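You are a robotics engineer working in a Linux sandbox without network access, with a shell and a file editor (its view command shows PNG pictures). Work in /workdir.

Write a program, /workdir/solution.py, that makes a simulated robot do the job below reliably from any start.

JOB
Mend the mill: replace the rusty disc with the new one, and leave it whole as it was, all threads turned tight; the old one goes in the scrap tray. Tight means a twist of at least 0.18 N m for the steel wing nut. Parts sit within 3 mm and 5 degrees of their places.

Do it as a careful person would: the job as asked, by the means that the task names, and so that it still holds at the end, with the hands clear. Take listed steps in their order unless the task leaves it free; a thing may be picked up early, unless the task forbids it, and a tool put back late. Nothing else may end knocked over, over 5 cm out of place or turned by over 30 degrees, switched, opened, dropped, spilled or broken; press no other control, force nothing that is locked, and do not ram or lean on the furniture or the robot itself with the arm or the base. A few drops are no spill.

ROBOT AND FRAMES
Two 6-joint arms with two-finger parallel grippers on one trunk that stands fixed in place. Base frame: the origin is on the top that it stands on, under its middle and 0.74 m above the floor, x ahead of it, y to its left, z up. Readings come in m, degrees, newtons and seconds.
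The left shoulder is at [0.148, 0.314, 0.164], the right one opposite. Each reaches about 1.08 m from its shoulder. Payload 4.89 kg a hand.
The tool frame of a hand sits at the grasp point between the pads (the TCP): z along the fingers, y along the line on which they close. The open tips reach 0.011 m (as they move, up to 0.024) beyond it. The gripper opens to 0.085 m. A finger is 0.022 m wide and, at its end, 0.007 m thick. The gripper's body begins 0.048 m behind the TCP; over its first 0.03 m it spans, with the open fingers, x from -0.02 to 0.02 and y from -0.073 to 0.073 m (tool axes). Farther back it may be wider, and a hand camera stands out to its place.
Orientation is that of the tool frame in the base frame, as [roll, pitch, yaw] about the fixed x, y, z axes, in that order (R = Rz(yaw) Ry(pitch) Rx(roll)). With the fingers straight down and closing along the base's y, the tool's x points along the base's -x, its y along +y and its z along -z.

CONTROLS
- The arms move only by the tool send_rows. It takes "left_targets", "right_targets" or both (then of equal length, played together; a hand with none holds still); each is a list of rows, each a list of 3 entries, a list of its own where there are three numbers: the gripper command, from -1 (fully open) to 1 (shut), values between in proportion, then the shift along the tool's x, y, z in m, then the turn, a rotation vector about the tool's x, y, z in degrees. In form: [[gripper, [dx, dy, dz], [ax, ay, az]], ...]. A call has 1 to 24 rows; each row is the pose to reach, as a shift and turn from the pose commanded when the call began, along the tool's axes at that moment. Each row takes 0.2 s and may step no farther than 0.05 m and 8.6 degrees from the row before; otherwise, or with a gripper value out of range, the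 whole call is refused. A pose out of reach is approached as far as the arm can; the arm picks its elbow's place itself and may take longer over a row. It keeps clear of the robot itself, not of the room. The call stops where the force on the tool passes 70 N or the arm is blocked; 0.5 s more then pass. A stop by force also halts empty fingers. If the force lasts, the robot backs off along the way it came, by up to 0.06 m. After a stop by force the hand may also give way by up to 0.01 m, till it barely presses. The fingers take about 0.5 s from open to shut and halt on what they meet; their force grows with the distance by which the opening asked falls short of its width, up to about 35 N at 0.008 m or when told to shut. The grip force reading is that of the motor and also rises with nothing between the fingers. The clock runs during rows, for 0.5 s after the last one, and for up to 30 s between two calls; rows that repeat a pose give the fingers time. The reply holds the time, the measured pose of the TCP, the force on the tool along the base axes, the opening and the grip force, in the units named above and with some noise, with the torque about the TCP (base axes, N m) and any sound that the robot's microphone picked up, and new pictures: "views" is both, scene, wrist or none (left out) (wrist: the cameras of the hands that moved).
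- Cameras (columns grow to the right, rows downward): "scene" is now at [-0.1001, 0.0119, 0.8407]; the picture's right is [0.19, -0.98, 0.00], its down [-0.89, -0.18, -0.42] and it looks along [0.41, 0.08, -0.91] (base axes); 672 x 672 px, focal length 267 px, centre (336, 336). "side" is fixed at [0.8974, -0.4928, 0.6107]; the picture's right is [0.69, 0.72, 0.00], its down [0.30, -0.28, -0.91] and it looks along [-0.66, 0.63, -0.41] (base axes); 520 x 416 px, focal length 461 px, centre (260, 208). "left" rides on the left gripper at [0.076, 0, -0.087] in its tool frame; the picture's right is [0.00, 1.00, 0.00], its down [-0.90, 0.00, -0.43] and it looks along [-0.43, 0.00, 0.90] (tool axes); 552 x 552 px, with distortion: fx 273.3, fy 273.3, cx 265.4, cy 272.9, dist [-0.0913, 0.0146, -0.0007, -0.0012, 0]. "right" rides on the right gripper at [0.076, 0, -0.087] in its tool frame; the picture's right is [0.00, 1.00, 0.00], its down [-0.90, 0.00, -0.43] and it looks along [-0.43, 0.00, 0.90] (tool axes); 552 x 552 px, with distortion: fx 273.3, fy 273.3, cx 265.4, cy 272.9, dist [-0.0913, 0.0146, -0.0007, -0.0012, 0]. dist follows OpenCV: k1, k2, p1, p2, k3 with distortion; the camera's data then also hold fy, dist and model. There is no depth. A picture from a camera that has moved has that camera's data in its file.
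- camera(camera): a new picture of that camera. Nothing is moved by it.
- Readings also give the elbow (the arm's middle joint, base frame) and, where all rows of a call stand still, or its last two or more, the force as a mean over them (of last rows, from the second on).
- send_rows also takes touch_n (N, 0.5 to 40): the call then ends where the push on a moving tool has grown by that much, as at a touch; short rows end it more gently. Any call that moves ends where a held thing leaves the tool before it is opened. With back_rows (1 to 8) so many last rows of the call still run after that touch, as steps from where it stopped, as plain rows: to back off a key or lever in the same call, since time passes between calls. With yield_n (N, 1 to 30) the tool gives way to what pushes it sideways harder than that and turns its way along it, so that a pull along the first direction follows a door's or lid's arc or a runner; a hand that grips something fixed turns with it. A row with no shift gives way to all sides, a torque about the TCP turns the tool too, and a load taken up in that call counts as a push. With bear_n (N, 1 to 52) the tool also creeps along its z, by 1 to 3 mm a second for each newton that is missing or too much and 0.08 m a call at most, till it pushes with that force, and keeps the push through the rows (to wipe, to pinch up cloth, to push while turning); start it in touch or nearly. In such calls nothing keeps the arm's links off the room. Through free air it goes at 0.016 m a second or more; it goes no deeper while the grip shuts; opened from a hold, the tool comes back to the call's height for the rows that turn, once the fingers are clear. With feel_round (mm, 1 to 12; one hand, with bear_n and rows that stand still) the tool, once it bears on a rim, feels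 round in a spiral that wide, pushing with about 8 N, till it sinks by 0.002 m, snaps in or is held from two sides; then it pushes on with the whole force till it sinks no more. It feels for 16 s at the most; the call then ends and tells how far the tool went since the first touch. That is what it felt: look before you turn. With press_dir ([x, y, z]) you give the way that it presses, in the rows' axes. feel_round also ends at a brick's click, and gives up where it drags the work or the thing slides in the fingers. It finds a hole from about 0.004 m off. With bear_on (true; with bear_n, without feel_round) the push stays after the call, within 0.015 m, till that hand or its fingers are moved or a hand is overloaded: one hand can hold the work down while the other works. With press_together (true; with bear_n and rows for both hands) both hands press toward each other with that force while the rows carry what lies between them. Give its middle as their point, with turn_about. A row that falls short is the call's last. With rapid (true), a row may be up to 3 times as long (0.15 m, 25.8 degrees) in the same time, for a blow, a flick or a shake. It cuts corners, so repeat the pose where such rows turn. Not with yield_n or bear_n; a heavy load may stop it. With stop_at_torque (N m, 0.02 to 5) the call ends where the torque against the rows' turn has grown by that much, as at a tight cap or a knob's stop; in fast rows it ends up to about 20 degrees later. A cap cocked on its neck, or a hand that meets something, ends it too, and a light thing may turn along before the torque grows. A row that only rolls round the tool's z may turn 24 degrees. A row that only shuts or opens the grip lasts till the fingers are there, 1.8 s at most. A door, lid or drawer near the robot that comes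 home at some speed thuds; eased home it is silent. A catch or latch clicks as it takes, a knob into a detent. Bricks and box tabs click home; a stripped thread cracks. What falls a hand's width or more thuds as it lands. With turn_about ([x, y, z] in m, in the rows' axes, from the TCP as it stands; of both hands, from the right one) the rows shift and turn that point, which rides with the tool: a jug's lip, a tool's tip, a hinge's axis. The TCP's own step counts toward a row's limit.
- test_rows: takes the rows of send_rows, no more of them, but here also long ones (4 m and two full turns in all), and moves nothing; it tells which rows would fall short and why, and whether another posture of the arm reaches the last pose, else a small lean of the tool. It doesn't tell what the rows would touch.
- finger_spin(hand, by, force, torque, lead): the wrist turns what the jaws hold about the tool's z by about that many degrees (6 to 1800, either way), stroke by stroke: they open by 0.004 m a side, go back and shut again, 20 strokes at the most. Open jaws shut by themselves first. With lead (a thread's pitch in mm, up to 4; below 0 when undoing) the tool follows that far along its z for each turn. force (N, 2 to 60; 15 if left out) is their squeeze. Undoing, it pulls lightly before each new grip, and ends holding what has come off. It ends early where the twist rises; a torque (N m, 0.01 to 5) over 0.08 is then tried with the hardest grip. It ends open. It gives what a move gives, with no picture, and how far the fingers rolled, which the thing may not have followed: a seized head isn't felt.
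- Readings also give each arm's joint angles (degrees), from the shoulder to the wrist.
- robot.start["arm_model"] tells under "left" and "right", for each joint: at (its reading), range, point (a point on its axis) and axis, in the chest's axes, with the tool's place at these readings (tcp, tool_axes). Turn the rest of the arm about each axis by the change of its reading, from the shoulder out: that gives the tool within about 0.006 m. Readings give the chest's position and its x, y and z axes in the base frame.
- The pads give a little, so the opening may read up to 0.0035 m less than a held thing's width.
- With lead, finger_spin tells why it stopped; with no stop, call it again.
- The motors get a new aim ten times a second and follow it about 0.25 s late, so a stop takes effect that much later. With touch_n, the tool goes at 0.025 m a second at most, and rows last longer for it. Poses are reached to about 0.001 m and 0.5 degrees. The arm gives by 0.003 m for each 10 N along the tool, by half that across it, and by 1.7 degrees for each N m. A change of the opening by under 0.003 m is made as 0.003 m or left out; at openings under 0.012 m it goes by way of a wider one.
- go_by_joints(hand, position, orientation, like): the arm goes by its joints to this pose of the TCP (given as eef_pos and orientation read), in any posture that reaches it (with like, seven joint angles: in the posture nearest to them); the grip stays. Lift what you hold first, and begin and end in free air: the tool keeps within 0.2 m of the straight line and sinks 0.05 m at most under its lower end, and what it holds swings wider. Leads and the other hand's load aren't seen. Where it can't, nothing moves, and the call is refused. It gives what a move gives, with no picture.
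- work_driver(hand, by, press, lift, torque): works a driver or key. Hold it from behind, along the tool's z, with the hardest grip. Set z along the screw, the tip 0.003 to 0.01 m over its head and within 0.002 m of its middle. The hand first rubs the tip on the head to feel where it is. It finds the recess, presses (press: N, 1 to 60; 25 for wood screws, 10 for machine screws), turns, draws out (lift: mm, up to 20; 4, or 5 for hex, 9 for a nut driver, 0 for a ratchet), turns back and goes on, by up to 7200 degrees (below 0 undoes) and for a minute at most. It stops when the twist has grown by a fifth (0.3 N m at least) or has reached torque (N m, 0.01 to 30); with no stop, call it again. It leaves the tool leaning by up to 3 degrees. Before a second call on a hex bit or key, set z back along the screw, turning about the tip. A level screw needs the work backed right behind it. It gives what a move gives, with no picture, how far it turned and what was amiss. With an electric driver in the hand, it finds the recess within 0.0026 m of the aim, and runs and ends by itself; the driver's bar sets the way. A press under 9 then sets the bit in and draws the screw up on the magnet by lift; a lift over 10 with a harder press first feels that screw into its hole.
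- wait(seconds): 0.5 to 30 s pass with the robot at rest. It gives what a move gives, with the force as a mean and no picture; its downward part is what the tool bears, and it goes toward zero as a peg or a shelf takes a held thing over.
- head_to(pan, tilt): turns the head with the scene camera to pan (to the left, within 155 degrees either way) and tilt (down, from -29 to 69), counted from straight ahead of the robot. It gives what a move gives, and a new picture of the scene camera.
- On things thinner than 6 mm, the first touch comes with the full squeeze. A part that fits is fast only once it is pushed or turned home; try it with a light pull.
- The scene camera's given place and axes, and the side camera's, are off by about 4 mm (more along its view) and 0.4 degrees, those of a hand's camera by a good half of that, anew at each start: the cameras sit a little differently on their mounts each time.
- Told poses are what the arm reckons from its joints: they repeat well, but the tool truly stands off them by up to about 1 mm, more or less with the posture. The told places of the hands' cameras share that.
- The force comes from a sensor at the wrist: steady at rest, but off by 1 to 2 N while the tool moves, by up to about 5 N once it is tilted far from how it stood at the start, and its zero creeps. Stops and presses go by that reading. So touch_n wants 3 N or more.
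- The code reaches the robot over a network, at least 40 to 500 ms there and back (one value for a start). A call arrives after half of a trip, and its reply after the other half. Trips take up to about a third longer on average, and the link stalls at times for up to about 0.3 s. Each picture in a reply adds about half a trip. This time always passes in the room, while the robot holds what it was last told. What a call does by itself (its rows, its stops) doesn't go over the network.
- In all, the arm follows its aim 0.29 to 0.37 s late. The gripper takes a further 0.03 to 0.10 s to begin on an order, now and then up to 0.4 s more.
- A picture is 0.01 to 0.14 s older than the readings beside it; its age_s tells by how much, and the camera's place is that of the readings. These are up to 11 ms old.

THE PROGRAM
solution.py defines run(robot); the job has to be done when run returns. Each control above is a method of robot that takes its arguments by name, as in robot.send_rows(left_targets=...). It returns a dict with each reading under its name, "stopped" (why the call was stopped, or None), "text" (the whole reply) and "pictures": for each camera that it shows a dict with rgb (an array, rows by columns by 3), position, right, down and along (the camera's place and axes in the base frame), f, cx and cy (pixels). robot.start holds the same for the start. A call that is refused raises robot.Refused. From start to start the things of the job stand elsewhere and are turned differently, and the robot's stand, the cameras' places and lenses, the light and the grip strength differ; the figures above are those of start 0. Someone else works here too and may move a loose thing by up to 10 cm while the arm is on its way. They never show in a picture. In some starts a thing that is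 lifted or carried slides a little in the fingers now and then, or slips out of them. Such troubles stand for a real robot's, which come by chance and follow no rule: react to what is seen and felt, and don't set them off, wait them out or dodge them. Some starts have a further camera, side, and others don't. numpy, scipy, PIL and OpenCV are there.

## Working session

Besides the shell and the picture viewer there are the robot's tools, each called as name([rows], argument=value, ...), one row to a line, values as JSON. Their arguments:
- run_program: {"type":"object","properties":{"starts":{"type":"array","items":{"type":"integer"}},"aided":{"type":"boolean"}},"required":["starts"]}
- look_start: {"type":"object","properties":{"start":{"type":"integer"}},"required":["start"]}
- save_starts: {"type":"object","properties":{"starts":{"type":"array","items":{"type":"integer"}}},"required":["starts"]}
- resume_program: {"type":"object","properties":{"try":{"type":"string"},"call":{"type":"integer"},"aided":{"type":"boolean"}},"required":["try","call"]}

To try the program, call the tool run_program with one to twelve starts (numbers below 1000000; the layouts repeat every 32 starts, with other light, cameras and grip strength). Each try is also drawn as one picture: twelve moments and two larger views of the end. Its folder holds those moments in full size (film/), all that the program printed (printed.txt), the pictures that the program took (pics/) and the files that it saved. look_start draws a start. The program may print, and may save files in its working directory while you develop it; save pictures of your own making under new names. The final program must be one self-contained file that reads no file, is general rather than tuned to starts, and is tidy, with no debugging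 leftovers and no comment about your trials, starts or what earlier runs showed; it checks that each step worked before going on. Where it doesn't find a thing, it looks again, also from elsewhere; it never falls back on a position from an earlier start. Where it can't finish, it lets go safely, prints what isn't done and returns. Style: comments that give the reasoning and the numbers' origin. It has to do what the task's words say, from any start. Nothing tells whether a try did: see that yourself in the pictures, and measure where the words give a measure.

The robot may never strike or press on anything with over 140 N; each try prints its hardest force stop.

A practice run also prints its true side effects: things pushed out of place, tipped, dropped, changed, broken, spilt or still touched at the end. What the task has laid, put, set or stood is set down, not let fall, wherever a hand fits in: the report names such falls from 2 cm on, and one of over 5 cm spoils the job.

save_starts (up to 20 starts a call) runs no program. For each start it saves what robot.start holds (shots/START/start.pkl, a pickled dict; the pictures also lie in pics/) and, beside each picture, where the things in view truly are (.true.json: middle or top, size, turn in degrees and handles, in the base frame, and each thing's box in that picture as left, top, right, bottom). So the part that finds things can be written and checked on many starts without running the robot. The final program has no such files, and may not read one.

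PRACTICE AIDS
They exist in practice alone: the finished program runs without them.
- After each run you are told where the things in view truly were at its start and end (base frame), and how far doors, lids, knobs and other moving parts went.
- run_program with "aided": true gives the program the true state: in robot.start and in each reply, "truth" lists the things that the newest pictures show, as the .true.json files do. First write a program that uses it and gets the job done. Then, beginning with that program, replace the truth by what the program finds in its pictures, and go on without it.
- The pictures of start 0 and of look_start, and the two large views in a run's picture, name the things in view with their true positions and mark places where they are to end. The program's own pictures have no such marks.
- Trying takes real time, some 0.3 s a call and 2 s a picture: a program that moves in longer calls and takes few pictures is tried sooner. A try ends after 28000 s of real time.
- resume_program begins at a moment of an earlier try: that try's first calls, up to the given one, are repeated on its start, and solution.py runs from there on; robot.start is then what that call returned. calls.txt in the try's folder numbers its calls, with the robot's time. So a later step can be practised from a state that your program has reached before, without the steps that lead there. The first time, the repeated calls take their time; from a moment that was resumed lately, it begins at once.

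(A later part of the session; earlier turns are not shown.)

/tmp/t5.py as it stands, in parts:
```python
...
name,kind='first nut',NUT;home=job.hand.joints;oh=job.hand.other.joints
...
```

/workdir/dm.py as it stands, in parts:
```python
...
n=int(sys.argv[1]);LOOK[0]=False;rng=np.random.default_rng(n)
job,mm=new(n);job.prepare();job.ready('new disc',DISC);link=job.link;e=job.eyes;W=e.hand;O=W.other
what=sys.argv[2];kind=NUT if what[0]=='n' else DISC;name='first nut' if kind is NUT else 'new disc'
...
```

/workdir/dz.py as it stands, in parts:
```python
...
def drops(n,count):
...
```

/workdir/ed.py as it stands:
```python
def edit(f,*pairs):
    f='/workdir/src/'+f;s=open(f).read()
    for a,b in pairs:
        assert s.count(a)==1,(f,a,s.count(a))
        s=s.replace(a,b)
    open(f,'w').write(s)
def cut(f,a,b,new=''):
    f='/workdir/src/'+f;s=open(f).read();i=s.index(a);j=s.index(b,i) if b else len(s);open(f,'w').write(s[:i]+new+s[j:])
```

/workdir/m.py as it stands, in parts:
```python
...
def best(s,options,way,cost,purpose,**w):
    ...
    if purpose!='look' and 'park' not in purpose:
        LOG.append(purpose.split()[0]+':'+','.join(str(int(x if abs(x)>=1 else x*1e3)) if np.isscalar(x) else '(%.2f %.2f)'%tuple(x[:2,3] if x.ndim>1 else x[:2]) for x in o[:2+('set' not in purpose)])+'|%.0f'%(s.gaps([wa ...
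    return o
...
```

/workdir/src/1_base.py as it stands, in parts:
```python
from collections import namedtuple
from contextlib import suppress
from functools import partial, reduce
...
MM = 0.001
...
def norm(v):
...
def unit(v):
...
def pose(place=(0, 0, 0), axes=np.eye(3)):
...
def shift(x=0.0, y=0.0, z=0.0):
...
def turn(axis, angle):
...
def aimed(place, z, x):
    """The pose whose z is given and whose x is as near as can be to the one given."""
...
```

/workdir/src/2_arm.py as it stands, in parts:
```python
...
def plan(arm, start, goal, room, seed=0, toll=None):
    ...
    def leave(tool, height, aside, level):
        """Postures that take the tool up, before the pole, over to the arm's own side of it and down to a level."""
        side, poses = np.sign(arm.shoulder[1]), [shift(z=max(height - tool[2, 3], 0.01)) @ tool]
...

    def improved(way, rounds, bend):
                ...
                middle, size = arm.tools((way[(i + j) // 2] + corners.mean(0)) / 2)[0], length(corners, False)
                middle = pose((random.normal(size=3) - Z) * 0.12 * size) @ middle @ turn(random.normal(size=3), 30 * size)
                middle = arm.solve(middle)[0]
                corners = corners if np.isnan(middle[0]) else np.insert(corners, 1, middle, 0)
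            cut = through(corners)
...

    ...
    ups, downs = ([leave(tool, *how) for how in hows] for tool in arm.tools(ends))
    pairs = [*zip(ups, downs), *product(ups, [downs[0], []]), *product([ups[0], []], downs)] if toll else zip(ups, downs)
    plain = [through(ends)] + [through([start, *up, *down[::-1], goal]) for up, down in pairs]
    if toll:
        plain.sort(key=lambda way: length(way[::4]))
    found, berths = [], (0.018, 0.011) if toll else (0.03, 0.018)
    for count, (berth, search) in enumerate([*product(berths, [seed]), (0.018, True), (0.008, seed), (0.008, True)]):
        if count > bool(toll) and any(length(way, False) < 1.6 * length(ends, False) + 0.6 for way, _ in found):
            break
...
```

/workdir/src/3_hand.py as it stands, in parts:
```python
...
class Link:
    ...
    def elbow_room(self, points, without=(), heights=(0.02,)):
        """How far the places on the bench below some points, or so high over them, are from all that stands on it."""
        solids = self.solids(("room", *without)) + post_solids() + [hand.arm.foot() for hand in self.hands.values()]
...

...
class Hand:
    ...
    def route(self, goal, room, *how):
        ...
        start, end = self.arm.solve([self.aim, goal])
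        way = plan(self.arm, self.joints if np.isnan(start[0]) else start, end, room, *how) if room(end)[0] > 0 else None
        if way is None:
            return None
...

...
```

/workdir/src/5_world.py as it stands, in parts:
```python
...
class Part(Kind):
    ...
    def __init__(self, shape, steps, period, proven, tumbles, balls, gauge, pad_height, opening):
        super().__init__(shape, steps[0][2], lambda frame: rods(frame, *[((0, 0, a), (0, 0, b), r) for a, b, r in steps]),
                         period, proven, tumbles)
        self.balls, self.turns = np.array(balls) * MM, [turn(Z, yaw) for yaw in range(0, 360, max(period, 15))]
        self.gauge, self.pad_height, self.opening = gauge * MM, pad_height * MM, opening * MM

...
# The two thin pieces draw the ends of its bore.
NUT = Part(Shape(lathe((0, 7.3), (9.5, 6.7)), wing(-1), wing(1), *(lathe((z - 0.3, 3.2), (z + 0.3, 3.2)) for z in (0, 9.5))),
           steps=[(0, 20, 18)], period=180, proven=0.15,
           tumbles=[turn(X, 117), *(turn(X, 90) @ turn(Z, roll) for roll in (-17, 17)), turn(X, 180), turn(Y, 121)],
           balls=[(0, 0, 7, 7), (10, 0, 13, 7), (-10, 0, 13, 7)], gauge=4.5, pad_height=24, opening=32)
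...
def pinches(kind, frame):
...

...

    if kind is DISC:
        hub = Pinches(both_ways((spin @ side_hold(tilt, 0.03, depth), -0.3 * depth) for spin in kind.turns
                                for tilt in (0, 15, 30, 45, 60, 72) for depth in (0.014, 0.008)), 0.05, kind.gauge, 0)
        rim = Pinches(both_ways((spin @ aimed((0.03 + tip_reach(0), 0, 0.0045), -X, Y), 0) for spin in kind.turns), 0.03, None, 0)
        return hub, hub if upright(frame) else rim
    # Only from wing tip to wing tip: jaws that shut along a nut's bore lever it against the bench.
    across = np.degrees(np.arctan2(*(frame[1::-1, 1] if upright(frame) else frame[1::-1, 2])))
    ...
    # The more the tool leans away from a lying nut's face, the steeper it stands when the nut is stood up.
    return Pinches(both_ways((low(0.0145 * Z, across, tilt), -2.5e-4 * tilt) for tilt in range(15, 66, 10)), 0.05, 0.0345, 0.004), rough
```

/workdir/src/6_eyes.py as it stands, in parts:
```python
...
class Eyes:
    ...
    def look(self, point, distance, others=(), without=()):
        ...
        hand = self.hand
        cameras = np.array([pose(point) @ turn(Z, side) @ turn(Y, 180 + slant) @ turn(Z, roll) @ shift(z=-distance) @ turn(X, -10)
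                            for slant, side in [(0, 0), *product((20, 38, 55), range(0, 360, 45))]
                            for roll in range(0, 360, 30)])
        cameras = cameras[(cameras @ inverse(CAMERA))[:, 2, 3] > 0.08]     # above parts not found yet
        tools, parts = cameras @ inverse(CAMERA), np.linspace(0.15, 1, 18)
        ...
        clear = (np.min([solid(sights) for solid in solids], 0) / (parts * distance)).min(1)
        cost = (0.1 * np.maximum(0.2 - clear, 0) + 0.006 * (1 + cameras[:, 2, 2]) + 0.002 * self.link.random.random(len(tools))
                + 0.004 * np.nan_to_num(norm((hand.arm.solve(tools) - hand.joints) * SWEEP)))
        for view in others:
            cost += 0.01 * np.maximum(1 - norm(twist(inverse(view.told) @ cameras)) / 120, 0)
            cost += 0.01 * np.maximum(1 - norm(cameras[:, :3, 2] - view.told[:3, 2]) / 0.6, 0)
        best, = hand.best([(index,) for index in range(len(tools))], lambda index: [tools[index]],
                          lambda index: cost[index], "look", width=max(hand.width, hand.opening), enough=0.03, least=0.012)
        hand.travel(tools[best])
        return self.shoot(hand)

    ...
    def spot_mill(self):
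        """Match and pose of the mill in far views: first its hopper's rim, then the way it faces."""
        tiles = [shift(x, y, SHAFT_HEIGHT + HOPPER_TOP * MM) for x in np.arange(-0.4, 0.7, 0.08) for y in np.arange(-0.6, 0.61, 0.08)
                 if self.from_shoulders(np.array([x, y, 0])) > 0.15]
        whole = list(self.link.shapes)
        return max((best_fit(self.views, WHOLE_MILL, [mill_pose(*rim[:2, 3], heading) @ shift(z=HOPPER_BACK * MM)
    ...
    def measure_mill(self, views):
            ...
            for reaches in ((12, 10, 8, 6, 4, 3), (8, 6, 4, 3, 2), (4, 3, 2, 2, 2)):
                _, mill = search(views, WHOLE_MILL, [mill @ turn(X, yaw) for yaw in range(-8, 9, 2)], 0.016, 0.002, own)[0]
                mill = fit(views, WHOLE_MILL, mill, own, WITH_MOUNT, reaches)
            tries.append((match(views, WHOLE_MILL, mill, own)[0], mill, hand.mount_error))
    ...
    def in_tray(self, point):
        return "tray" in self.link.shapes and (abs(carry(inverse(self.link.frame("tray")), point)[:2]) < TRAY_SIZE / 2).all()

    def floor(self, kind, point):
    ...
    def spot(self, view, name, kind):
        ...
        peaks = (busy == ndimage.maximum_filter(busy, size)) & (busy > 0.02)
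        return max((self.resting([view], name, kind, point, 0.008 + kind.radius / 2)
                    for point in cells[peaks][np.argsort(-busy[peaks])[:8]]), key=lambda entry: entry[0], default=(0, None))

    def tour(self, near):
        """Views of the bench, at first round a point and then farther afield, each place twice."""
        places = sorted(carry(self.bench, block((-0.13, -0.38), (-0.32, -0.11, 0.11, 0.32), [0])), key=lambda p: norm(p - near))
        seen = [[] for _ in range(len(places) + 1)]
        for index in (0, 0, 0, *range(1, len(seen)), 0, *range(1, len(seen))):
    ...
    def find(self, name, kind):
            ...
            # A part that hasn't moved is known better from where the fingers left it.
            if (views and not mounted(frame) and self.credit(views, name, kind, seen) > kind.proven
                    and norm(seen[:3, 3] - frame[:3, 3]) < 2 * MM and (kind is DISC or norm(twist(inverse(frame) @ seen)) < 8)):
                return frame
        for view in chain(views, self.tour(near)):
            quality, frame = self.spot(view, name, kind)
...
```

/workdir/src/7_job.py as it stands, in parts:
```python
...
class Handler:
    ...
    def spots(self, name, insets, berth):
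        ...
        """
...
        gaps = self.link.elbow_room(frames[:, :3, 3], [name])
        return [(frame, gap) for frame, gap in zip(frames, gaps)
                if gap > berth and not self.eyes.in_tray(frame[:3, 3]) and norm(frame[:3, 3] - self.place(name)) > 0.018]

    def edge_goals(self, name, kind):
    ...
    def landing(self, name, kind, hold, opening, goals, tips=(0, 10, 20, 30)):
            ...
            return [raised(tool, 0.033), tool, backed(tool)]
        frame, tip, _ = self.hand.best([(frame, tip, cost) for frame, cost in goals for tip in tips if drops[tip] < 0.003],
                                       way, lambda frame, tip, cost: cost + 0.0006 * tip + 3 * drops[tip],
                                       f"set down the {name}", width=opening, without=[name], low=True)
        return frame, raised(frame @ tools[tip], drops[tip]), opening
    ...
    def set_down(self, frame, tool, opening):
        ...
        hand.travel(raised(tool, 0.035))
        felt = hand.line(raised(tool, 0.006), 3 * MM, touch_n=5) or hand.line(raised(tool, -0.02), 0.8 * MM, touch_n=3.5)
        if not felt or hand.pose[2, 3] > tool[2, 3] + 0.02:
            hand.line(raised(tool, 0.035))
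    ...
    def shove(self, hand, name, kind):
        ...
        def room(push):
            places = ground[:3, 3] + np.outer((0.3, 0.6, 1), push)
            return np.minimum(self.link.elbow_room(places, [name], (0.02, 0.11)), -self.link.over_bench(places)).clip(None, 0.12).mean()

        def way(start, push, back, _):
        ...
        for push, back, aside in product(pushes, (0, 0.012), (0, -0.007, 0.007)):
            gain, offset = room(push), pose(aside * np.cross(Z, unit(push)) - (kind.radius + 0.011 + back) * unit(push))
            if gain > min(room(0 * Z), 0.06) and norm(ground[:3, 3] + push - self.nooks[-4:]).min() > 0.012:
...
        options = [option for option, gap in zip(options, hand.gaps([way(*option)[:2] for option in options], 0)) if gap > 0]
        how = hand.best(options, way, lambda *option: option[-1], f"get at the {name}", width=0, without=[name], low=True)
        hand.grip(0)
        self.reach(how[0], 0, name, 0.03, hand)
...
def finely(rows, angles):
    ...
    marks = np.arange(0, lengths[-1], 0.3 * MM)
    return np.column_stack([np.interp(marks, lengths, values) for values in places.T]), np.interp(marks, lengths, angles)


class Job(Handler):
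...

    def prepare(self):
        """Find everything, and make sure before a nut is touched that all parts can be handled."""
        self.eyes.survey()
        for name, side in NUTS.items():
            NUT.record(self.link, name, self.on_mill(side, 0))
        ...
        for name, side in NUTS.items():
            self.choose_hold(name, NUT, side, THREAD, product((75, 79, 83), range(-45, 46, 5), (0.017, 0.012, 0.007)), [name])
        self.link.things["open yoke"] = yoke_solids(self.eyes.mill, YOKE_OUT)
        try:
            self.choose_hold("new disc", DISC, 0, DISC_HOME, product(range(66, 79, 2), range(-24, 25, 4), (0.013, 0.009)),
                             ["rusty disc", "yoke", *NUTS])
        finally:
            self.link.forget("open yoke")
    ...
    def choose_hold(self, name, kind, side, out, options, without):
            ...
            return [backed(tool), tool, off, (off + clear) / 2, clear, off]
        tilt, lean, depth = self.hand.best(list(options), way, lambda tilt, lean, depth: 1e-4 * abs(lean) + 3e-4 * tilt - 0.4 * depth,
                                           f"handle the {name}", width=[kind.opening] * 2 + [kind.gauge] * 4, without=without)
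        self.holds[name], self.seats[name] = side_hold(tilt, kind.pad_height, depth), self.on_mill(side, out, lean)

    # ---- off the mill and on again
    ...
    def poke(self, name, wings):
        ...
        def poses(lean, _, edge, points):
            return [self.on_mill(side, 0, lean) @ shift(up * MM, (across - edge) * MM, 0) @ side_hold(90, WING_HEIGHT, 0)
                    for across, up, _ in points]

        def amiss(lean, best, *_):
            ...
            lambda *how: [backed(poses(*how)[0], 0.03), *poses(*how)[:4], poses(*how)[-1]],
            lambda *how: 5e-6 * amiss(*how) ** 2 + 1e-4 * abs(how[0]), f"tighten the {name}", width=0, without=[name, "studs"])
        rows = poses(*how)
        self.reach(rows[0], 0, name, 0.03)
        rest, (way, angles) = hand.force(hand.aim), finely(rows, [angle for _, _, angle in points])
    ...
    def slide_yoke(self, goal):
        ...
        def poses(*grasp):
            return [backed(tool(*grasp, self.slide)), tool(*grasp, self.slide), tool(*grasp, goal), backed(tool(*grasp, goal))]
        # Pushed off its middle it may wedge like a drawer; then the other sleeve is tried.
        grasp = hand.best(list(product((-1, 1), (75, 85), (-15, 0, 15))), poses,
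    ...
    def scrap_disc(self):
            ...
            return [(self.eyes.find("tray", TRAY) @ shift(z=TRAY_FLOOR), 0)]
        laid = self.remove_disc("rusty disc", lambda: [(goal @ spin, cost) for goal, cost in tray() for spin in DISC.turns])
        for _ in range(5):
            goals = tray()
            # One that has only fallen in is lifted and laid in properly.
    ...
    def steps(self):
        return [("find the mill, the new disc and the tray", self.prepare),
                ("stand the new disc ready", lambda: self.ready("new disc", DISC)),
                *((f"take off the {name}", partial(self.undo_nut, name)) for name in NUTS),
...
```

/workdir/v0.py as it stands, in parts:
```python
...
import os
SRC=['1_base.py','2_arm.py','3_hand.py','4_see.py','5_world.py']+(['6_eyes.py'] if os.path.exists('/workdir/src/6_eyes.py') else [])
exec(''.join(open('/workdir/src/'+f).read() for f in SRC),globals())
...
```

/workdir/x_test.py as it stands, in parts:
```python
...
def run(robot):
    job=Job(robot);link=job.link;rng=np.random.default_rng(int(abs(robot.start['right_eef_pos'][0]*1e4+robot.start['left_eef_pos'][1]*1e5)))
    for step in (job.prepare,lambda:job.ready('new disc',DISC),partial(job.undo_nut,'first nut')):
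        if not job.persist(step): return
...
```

```bash
cd /workdir; python3 - <<'E'
from ed import *
edit('1_base.py',("from collections import namedtuple\n",'''"""Mend a hand mill: swap its rusty grinding disc for the new one.

Two wing nuts clamp a yoke over the disc. One arm does the work while the other stands aside:

1. It finds the mill, the new disc and the scrap tray with its hand camera.
2. It winds both nuts off and stands them by the bench's edge.
3. It draws the yoke back on its studs, lifts the rusty disc out and lays it in the tray.
4. It pushes the new disc onto the shaft and the yoke home.
5. It winds both nuts on again and tightens them, measuring the twist with the wrist's force sensor.

The robot's camera post and the arm's own foot leave little room, and the controller doesn't know
the room, so the program has its own model of both and plans every way. Each step checks its result;
after a slip or a miss it looks where things are now and begins again.
"""

from collections import namedtuple
'''))
edit('2_arm.py',
("""                middle = pose((random.normal(size=3) - Z) * 0.12 * size) @ middle @ turn(random.normal(size=3), 30 * size)
                middle = arm.solve(middle)[0]
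""","""                push, spin = random.normal(size=(2, 3))
                middle = arm.solve(pose((push - Z) * 0.12 * size) @ middle @ turn(spin, 30 * size))[0]
"""),
("""    pairs = [*zip(ups, downs), *product(ups, [downs[0], []]), *product([ups[0], []], downs)] if toll else zip(ups, downs)
""","""    pairs = list(zip(ups, downs))
    if toll:
        pairs += [*product(ups, [downs[0], []]), *product([ups[0], []], downs)]
"""),
("""    found, berths = [], (0.018, 0.011) if toll else (0.03, 0.018)
    for count, (berth, search) in enumerate([*product(berths, [seed]), (0.018, True), (0.008, seed), (0.008, True)]):
""","""    # Berths to try, each by a plain way or by search; a seed other than 0 asks for a new way, so for search.
    found, berths = [], (0.018, 0.011) if toll else (0.03, 0.018)
    for count, (berth, search) in enumerate([*product(berths, [seed]), (0.018, True), (0.008, seed), (0.008, True)]):
"""),
("""        """+'"""'+"""Postures that take the tool up, before the pole, over to the arm's own side of it and down to a level."""+'"""',
"""        """+'"""'+"""Postures that take the tool up, round the front of the pole to the arm's side, and down to a level."""+'"""'))
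edit('3_hand.py',
("""        way = plan(self.arm, self.joints if np.isnan(start[0]) else start, end, room, *how) if room(end)[0] > 0 else None
""","""        start = self.joints if np.isnan(start[0]) else start
        way = plan(self.arm, start, end, room, *how) if room(end)[0] > 0 else None
"""),
('''        """How far the places on the bench below some points, or so high over them, are from all that stands on it."""''',
'''        """How far it is to all that stands on the bench, from some points taken at those heights."""'''))
edit('5_world.py',
("""        super().__init__(shape, steps[0][2], lambda frame: rods(frame, *[((0, 0, a), (0, 0, b), r) for a, b, r in steps]),
                         period, proven, tumbles)
""","""        rows = [((0, 0, a), (0, 0, b), radius) for a, b, radius in steps]
        super().__init__(shape, steps[0][2], lambda frame: rods(frame, *rows), period, proven, tumbles)
"""),
("""NUT = Part(Shape(lathe((0, 7.3), (9.5, 6.7)), wing(-1), wing(1), *(lathe((z - 0.3, 3.2), (z + 0.3, 3.2)) for z in (0, 9.5))),
""","""NUT = Part(Shape(lathe((0, 7.3), (9.5, 6.7)), wing(-1), wing(1),
                 *(lathe((z - 0.3, 3.2), (z + 0.3, 3.2)) for z in (0, 9.5))),
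"""),
("""        hub = Pinches(both_ways((spin @ side_hold(tilt, 0.03, depth), -0.3 * depth) for spin in kind.turns
                                for tilt in (0, 15, 30, 45, 60, 72) for depth in (0.014, 0.008)), 0.05, kind.gauge, 0)
        rim = Pinches(both_ways((spin @ aimed((0.03 + tip_reach(0), 0, 0.0045), -X, Y), 0) for spin in kind.turns), 0.03, None, 0)
        return hub, hub if upright(frame) else rim
""","""        by_hub = both_ways((spin @ side_hold(tilt, 0.03, depth), -0.3 * depth) for spin in kind.turns
                           for tilt in (0, 15, 30, 45, 60, 72) for depth in (0.014, 0.008))
        by_rim = both_ways((spin @ aimed((0.03 + tip_reach(0), 0, 0.0045), -X, Y), 0) for spin in kind.turns)
        exact = Pinches(by_hub, 0.05, kind.gauge, 0)
        return exact, exact if upright(frame) else Pinches(by_rim, 0.03, None, 0)
"""),
("""    return Pinches(both_ways((low(0.0145 * Z, across, tilt), -2.5e-4 * tilt) for tilt in range(15, 66, 10)), 0.05, 0.0345, 0.004), rough
""","""    leaning = both_ways((low(0.0145 * Z, across, tilt), -2.5e-4 * tilt) for tilt in range(15, 66, 10))
    return rough._replace(holds=leaning), rough
"""))
edit('6_eyes.py',
("""        cameras = np.array([pose(point) @ turn(Z, side) @ turn(Y, 180 + slant) @ turn(Z, roll) @ shift(z=-distance) @ turn(X, -10)
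                            for slant, side in [(0, 0), *product((20, 38, 55), range(0, 360, 45))]
                            for roll in range(0, 360, 30)])
""","""        cameras = np.array([pose(point) @ turn(Z, side) @ turn(Y, 180 + slant) @ turn(Z, roll)
                            for slant, side in [(0, 0), *product((20, 38, 55), range(0, 360, 45))]
                            for roll in range(0, 360, 30)]) @ shift(z=-distance) @ turn(X, -10)
"""),
("""        cost = (0.1 * np.maximum(0.2 - clear, 0) + 0.006 * (1 + cameras[:, 2, 2]) + 0.002 * self.link.random.random(len(tools))
                + 0.004 * np.nan_to_num(norm((hand.arm.solve(tools) - hand.joints) * SWEEP)))
""","""        # The costs are in metres of room given up: for a narrow line of sight, a slant, and a long way there.
        cost = (0.1 * np.maximum(0.2 - clear, 0) + 0.006 * (1 + cameras[:, 2, 2])
                + 0.004 * np.nan_to_num(norm((hand.arm.solve(tools) - hand.joints) * SWEEP))
                + 0.002 * self.link.random.random(len(tools)))
"""),
("""        best, = hand.best([(index,) for index in range(len(tools))], lambda index: [tools[index]],
                          lambda index: cost[index], "look", width=max(hand.width, hand.opening), enough=0.03, least=0.012)
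        hand.travel(tools[best])
""","""        tool, _ = hand.best(list(zip(tools, cost)), lambda tool, _: [tool], lambda _, cost: cost, "look",
                            width=max(hand.width, hand.opening), enough=0.03, least=0.012)
        hand.travel(tool)
"""),
("""        tiles = [shift(x, y, SHAFT_HEIGHT + HOPPER_TOP * MM) for x in np.arange(-0.4, 0.7, 0.08) for y in np.arange(-0.6, 0.61, 0.08)
                 if self.from_shoulders(np.array([x, y, 0])) > 0.15]
""","""        tiles = block(np.arange(-0.4, 0.7, 0.08), np.arange(-0.6, 0.61, 0.08), [SHAFT_HEIGHT + HOPPER_TOP * MM])
        tiles = [pose(tile) for tile in tiles if self.from_shoulders(tile) > 0.15]
"""),
("""                _, mill = search(views, WHOLE_MILL, [mill @ turn(X, yaw) for yaw in range(-8, 9, 2)], 0.016, 0.002, own)[0]
""","""                turned = [mill @ turn(X, yaw) for yaw in range(-8, 9, 2)]
                _, mill = search(views, WHOLE_MILL, turned, 0.016, 0.002, own)[0]
"""),
("""        return "tray" in self.link.shapes and (abs(carry(inverse(self.link.frame("tray")), point)[:2]) < TRAY_SIZE / 2).all()
""","""        return ("tray" in self.link.shapes
                and (abs(carry(inverse(self.link.frame("tray")), point)[:2]) < TRAY_SIZE / 2).all())
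"""),
("""        return max((self.resting([view], name, kind, point, 0.008 + kind.radius / 2)
                    for point in cells[peaks][np.argsort(-busy[peaks])[:8]]), key=lambda entry: entry[0], default=(0, None))
""","""        guesses = [self.resting([view], name, kind, point, 0.008 + kind.radius / 2)
                   for point in cells[peaks][np.argsort(-busy[peaks])[:8]]]
        return max(guesses, key=lambda entry: entry[0], default=(0, None))
"""),
("""        places = sorted(carry(self.bench, block((-0.13, -0.38), (-0.32, -0.11, 0.11, 0.32), [0])), key=lambda p: norm(p - near))
""","""        places = carry(self.bench, block((-0.13, -0.38), (-0.32, -0.11, 0.11, 0.32), [0]))
        places = places[np.argsort(norm(places - near))]
"""),
("""            if (views and not mounted(frame) and self.credit(views, name, kind, seen) > kind.proven
                    and norm(seen[:3, 3] - frame[:3, 3]) < 2 * MM and (kind is DISC or norm(twist(inverse(frame) @ seen)) < 8)):
""","""            if (views and not mounted(frame) and self.credit(views, name, kind, seen) > kind.proven
                    and norm(seen[:3, 3] - frame[:3, 3]) < 2 * MM
                    and (kind is DISC or norm(twist(inverse(frame) @ seen)) < 8)):
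"""))
edit('7_job.py',
("""        frames = np.array([self.eyes.bench @ shift(-inset, along, 0) for inset in insets for along in np.arange(-0.5, 0.505, 0.01)])
        gaps = self.link.elbow_room(frames[:, :3, 3], [name])
        return [(frame, gap) for frame, gap in zip(frames, gaps)
                if gap > berth and not self.eyes.in_tray(frame[:3, 3]) and norm(frame[:3, 3] - self.place(name)) > 0.018]
""","""        points = carry(self.eyes.bench, block(np.negative(insets), np.arange(-0.5, 0.505, 0.01), [0]))
        return [(pose(point, self.eyes.bench[:3, :3]), gap)
                for point, gap in zip(points, self.link.elbow_room(points, [name]))
                if gap > berth and not self.eyes.in_tray(point) and norm(point - self.place(name)) > 0.018]
"""),
("""        frame, tip, _ = self.hand.best([(frame, tip, cost) for frame, cost in goals for tip in tips if drops[tip] < 0.003],
                                       way, lambda frame, tip, cost: cost + 0.0006 * tip + 3 * drops[tip],
""","""        options = [(frame, tip, cost) for frame, cost in goals for tip in tips if drops[tip] < 0.003]
        frame, tip, _ = self.hand.best(options, way, lambda frame, tip, cost: cost + 0.0006 * tip + 3 * drops[tip],
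"""),
("""        felt = hand.line(raised(tool, 0.006), 3 * MM, touch_n=5) or hand.line(raised(tool, -0.02), 0.8 * MM, touch_n=3.5)
""","""        felt = (hand.line(raised(tool, 0.006), 3 * MM, touch_n=5)
                or hand.line(raised(tool, -0.02), 0.8 * MM, touch_n=3.5))
"""),
("""            return np.minimum(self.link.elbow_room(places, [name], (0.02, 0.11)), -self.link.over_bench(places)).clip(None, 0.12).mean()
""","""            free = np.minimum(self.link.elbow_room(places, [name], (0.02, 0.11)), -self.link.over_bench(places))
            return np.minimum(free, 0.12).mean()
"""),
("""            gain, offset = room(push), pose(aside * np.cross(Z, unit(push)) - (kind.radius + 0.011 + back) * unit(push))
""","""            gain, offset = room(push), pose(aside * np.cross(Z, unit(push)) - (kind.radius + 0.011 + back) * unit(push))
"""),
("""        options = [option for option, gap in zip(options, hand.gaps([way(*option)[:2] for option in options], 0)) if gap > 0]
        how = hand.best(options, way, lambda *option: option[-1], f"get at the {name}", width=0, without=[name], low=True)
""","""        gaps = hand.gaps([way(*option)[:2] for option in options], 0)      # up to there, the part is in the way too
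        how = hand.best([option for option, gap in zip(options, gaps) if gap > 0], way, lambda *option: option[-1],
                        f"get at the {name}", width=0, without=[name], low=True)
"""),
("""    return np.column_stack([np.interp(marks, lengths, values) for values in places.T]), np.interp(marks, lengths, angles)
""","""    table = np.column_stack([np.interp(marks, lengths, values) for values in (*places.T, angles)])
    return table[:, :3], table[:, 3]
"""),
('''    def prepare(self):
        """Find everything, and make sure before a nut is touched that all parts can be handled."""
        self.eyes.survey()
''','''    def prepare(self):
        """Find the loose things, and make sure before a nut is touched that all parts can be handled."""
'''),
("""            self.choose_hold(name, NUT, side, THREAD, product((75, 79, 83), range(-45, 46, 5), (0.017, 0.012, 0.007)), [name])
""","""            options = product((75, 79, 83), range(-45, 46, 5), (0.017, 0.012, 0.007))
            self.choose_hold(name, NUT, side, THREAD, options, [name])
"""),
("""            self.choose_hold("new disc", DISC, 0, DISC_HOME, product(range(66, 79, 2), range(-24, 25, 4), (0.013, 0.009)),
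                             ["rusty disc", "yoke", *NUTS])
""","""            options = product(range(66, 79, 2), range(-24, 25, 4), (0.013, 0.009))
            self.choose_hold("new disc", DISC, 0, DISC_HOME, options, ["rusty disc", "yoke", *NUTS])
"""),
("""        tilt, lean, depth = self.hand.best(list(options), way, lambda tilt, lean, depth: 1e-4 * abs(lean) + 3e-4 * tilt - 0.4 * depth,
                                           f"handle the {name}", width=[kind.opening] * 2 + [kind.gauge] * 4, without=without)
""","""        tilt, lean, depth = self.hand.best(
            list(options), way, lambda tilt, lean, depth: 1e-4 * abs(lean) + 3e-4 * tilt - 0.4 * depth,
            f"handle the {name}", width=[kind.opening] * 2 + [kind.gauge] * 4, without=without)
"""),
("""            return [self.on_mill(side, 0, lean) @ shift(up * MM, (across - edge) * MM, 0) @ side_hold(90, WING_HEIGHT, 0)
                    for across, up, _ in points]
""","""            nut, tool = self.on_mill(side, 0, lean), side_hold(90, WING_HEIGHT, 0)
            return [nut @ shift(up * MM, (across - edge) * MM, 0) @ tool for across, up, _ in points]
"""),
("""            lambda *how: 5e-6 * amiss(*how) ** 2 + 1e-4 * abs(how[0]), f"tighten the {name}", width=0, without=[name, "studs"])
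""","""            lambda *how: 5e-6 * amiss(*how) ** 2 + 1e-4 * abs(how[0]),
            f"tighten the {name}", width=0, without=[name, "studs"])
"""),
("""            return [backed(tool(*grasp, self.slide)), tool(*grasp, self.slide), tool(*grasp, goal), backed(tool(*grasp, goal))]
""","""            first, last = tool(*grasp, self.slide), tool(*grasp, goal)
            return [backed(first), first, last, backed(last)]
"""),
("""        laid = self.remove_disc("rusty disc", lambda: [(goal @ spin, cost) for goal, cost in tray() for spin in DISC.turns])
""","""        laid = self.remove_disc("rusty disc",
                                lambda: [(goal @ spin, cost) for goal, cost in tray() for spin in DISC.turns])
"""),
("""        return [("find the mill, the new disc and the tray", self.prepare),
""","""        return [("find the mill", self.eyes.survey),
                ("find the new disc and the tray", self.prepare),
"""))
E
sed -i 's/job.prepare()/(job.eyes.survey(),job.prepare())/' /tmp/t*.py dm.py; sed -i 's/for step in (job.prepare,/for step in (job.eyes.survey,job.prepare,/' x_test.py
awk 'length>120{print FILENAME":"FNR": "$0}' src/*.py; sed -n '/def shove/,/def ready/p' src/7_job.py; python3 m.py 0 3 | cut -c1-300
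```

```text
src/7_job.py:261: POKES = ((10, -6.5, [(17.5, 5, -45), (10, 10.5, -25), (0, 12.5, 9), (-6.3, 10.8, 39), (-10.8, 6.3, 69), (-11.7, 4.3, 79)]),
    def shove(self, hand, name, kind):
        """Push a part towards the open bench with shut fingers. A nut that stands on edge is pushed over."""
        frame = self.link.frame(name)
        ground = kind.ground(frame)
        self.nooks.append(ground[:3, 3])

        def room(push):
            places = ground[:3, 3] + np.outer((0.3, 0.6, 1), push)
            free = np.minimum(self.link.elbow_room(places, [name], (0.02, 0.11)), -self.link.over_bench(places))
            return np.minimum(free, 0.12).mean()

        def way(start, push, back, _):
            end = pose(push + back * unit(push)) @ start
            return [backed(start, 0.03), start, end, backed(end, 0.03)]
        pushes = [turn(Z, heading)[:3, 0] * length for heading in range(0, 360, 30) for length in (0.02, 0.05)]
        if kind is NUT and on_edge(frame):
            pushes = [push for push in pushes[::2] if abs(unit(push) @ frame[:3, 1]) > 0.8]
        # The fingers start so far back from the part and push along its middle, or a little aside of it.
        tools = [(ground @ turn(Z, heading) @ low_hold(tilt) @ turn(Z, flip), 5e-5 * tilt)
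                 for heading, tilt, flip in product(range(0, 360, 20), (0, 25, 45, 65), (0, 180))]
        options = []
        for push, back, aside in product(pushes, (0, 0.012), (0, -0.007, 0.007)):
            gain, offset = room(push), pose(aside * np.cross(Z, unit(push)) - (kind.radius + 0.011 + back) * unit(push))
            if gain > min(room(0 * Z), 0.06) and norm(ground[:3, 3] + push - self.nooks[-4:]).min() > 0.012:
                options += [(offset @ tool, push, back, cost + abs(aside) - 0.6 * gain) for tool, cost in tools]
        gaps = hand.gaps([way(*option)[:2] for option in options], 0)      # up to there, the part is in the way too
        how = hand.best([option for option, gap in zip(options, gaps) if gap > 0], way, lambda *option: option[-1],
                        f"get at the {name}", width=0, without=[name], low=True)
        hand.grip(0)
        self.reach(how[0], 0, name, 0.03, hand)
        kind.record(self.link, name, pose(how[1]) @ frame)
        hand.line(way(*how)[2], 3 * MM, touch_n=10)
        hand.line(backed(hand.aim, 0.03))

    def ready(self, name, kind):
0 0.1 t 565 cpu 22 handle:75,0,17|15 handle:75,0,17|15 handle:66,0,13|6 set:(0.20 0.02),0|18 set:(0.20 0.10),0|11 turn:0|7 set:(0.22 0.16),0|12 turn:-15|7 slide:-1,75,0|6 set:(0.14 -0.12),10|12 slide:-1,75,0|6 turn:0|7 tighten:10,85,6|10 turn:15|7 tighten:25,85,6|10
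3 0.1 t 617 cpu 45 handle:75,10,17|15 handle:83,25,7|5 handle:72,16,13|5 set:(-0.00 -0.14),0|21 set:(-0.00 -0.22),0|12 turn:0|7 set:(-0.00 -0.28),0|12 turn:-5|2 slide:1,85,15|7 set:(0.04 0.19),20|10 slide:1,85,15|7 turn:5|7 tighten:15,85,6|10 turn:15|7 tighten:25,85,6|10
```

```bash
cd /workdir; python3 - <<'E'
from ed import *
cut('7_job.py','    def shove(self, hand, name, kind):','    def ready(self, name, kind):','''    def shove(self, hand, name, kind):
        """Push a part towards the open bench with shut fingers. A nut that stands on edge is pushed over."""
        frame = self.link.frame(name)
        place = kind.ground(frame)[:3, 3]
        self.nooks.append(place)

        def room(push):
            places = place + np.outer((0.3, 0.6, 1), push)
            free = np.minimum(self.link.elbow_room(places, [name], (0.02, 0.11)), -self.link.over_bench(places))
            return np.minimum(free, 0.12).mean()

        def way(start, end, *_):
            return [backed(start, 0.03), start, end, backed(end, 0.03)]
        tools = [(turn(Z, heading) @ low_hold(tilt) @ turn(Z, flip), 5e-5 * tilt)
                 for heading, tilt, flip in product(range(0, 360, 20), (0, 25, 45, 65), (0, 180))]
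        options = []
        for heading, length in product(range(0, 360, 30), (0.018, 0.045)):
            ahead, left = turn(Z, heading)[:3, :2].T
            push, rear = length * ahead, ((carry(frame, kind.shape.ends) - place) @ ahead).min()
            gain = room(push)
            if (gain < min(room(0 * Z), 0.06) or norm(place + push - self.nooks[-4:]).min() < 0.012
                    or (kind is NUT and on_edge(frame) and abs(ahead @ frame[:3, 1]) < 0.8)):
                continue
            # The fingers, some 16 mm thick, start behind the part and push at its middle or a little aside of it.
            for back, aside in product((0.011, 0.023), (0, -0.007, 0.007)):
                start, end = (pose(place + aside * left + along * ahead)
                              for along in (-kind.radius - back, length + rear - 0.008))
                options += [(start @ tool, end @ tool, push, cost + abs(aside) - 0.6 * gain) for tool, cost in tools]
        gaps = hand.gaps([way(*option)[:2] for option in options], 0)      # up to there, the part is in the way too
        start, end, push, _ = hand.best([option for option, gap in zip(options, gaps) if gap > 0], way,
                                        lambda *option: option[-1], f"get at the {name}", width=0, without=[name], low=True)
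        hand.grip(0)
        self.reach(start, 0, name, 0.03, hand)
        kind.record(self.link, name, pose(push) @ frame)
        hand.line(end, 3 * MM, touch_n=10)
        hand.line(backed(hand.aim, 0.03))

''')
edit('7_job.py',("""POKES = ((10, -6.5, [(17.5, 5, -45), (10, 10.5, -25), (0, 12.5, 9), (-6.3, 10.8, 39), (-10.8, 6.3, 69), (-11.7, 4.3, 79)]),
""","""POKES = ((10, -6.5, [(17.5, 5, -45), (10, 10.5, -25), (0, 12.5, 9), (-6.3, 10.8, 39), (-10.8, 6.3, 69),
                     (-11.7, 4.3, 79)]),
"""),("""        start, end, push, _ = hand.best([option for option, gap in zip(options, gaps) if gap > 0], way,
                                        lambda *option: option[-1], f"get at the {name}", width=0, without=[name], low=True)
""","""        start, end, push, _ = hand.best([option for option, gap in zip(options, gaps) if gap > 0], way,
                                        lambda *option: option[-1], f"get at the {name}",
                                        width=0, without=[name], low=True)
"""))
E
sed -i "s/o\[:2+('set' not in purpose)\]/o[:2+('set' not in purpose and 'get' not in purpose)]/" m.py
(python3 /tmp/t3.py 1 45,90,120,165 > /tmp/a.txt 2>&1 & (python3 /tmp/t5.py 1 .03,-.075 .03,-.075 .0,-.07 .14,-.075 .14,-.075 .16,-.075 .05,-.07 .2,-.075; python3 /tmp/tt.py 1 ) > /tmp/b.txt 2>&1; wait); cut -c1-330 /tmp/a.txt /tmp/b.txt
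```

```text
45 0.083 [ 0.12 -0.36] ['getO|4', 'get|3', 'set|7'] cpu 15
45 0.095 [ 0.13 -0.35] ['get|3', 'get|4', 'set|9'] cpu 7
45 0.11 [ 0.14 -0.34] ['get|4', 'get|4', 'get|4', 'set|7'] cpu 11
90 0.083 [ 0.06 -0.34] ['FAIL there is no room to get at the'] cpu 4
90 0.095 [ 0.06 -0.32] ['get|3', 'set|7'] cpu 11
90 0.11 [ 0.06 -0.31] ['set|8'] cpu 3
120 0.083 [ 0.02 -0.35] ['getO|3', 'get|3', 'get|4', 'get|3', 'set|7'] cpu 16
120 0.095 [ 0.01 -0.34] ['get|3', 'get|4', 'get|3', 'set|7'] cpu 10
120 0.11 [ 0.01 -0.32] ['get|4', 'get|4', 'set|5'] cpu 8
165 0.083 [-0.02 -0.4 ] ['getO|1', 'get|3', 'get|3', 'get|3', 'get|3'] cpu 21
165 0.095 [-0.03 -0.4 ] ['get|3', 'get|4', 'get|4', 'get|3', 'set|8'] cpu 38
165 0.11 [-0.05 -0.39] ['get|4', 'set|7'] cpu 6
.03,-.075 up 0.00 s[ 106 -170]|7
.03,-.075 up 0.00 g[ 12 -75]|3 g[-27 -98]|3 s[ -14 -160]|8
.0,-.07 up 0.00 g[-39 -93]|1 s[ -34 -310]|7
.14,-.075 up 0.00 g[179 -98]|4 s[ 166 -190]|7
.14,-.075 up 1.00 g[179 -98]|2 s[ 226 -190]|8
.16,-.075 up -0.45 g[199 -98]|4 s[ -14 -240]|4
.05,-.07 up 0.00 g[ 32 -70]|3 g[ -7 -93]|1 s[ -14 -180]|8
.2,-.075 up 0.00 g[245 -75]|4 g[ 222 -114]|3 s[ -34 -310]|5
first nut (0.05, -0.2) ok [ 0.05 -0.16  0.02] ['get:(0.03 -0.24),(0.03 -0.16)|4'] cpu 2 102.20811555109765
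first nut (0.053, -0.336) ok [ 0.07 -0.33  0.01] ['get:(0.02 -0.32),(0.04 -0.32)|2'] cpu 7 165.0
first nut (0.087, -0.319) ok [-0.   -0.14  0.  ] ['set:(-0.00 -0.14),0|10'] cpu 6 111.544089411335
first nut (0.125, -0.06) ok [ 0.11 -0.05  0.  ] ['get:(0.16 -0.09),(0.14 -0.07)|4'] cpu 4 18.93677866697783
first nut (0.2, -0.07) ok [ 0.24 -0.07  0.01] ['get:(0.18 -0.09),(0.24 -0.09)|3'] cpu 4 -3.20454427722629
new disc (0.05, -0.2) ok [ 0.07 -0.2   0.04] ['get:(-0.01 -0.19),(0.01 -0.19)|3'] cpu 6 84.7452571387675
new disc (0.123, 0.072) ok [-0.   -0.14  0.  ] ['set:(-0.00 -0.14),0|18'] cpu 13 109.92177400774654
new disc (0.17, -0.09) ok [ 0.14 -0.12  0.04] ['get:(0.24 -0.08),(0.19 -0.10)|1'] cpu 3 -7.442768357512762
```

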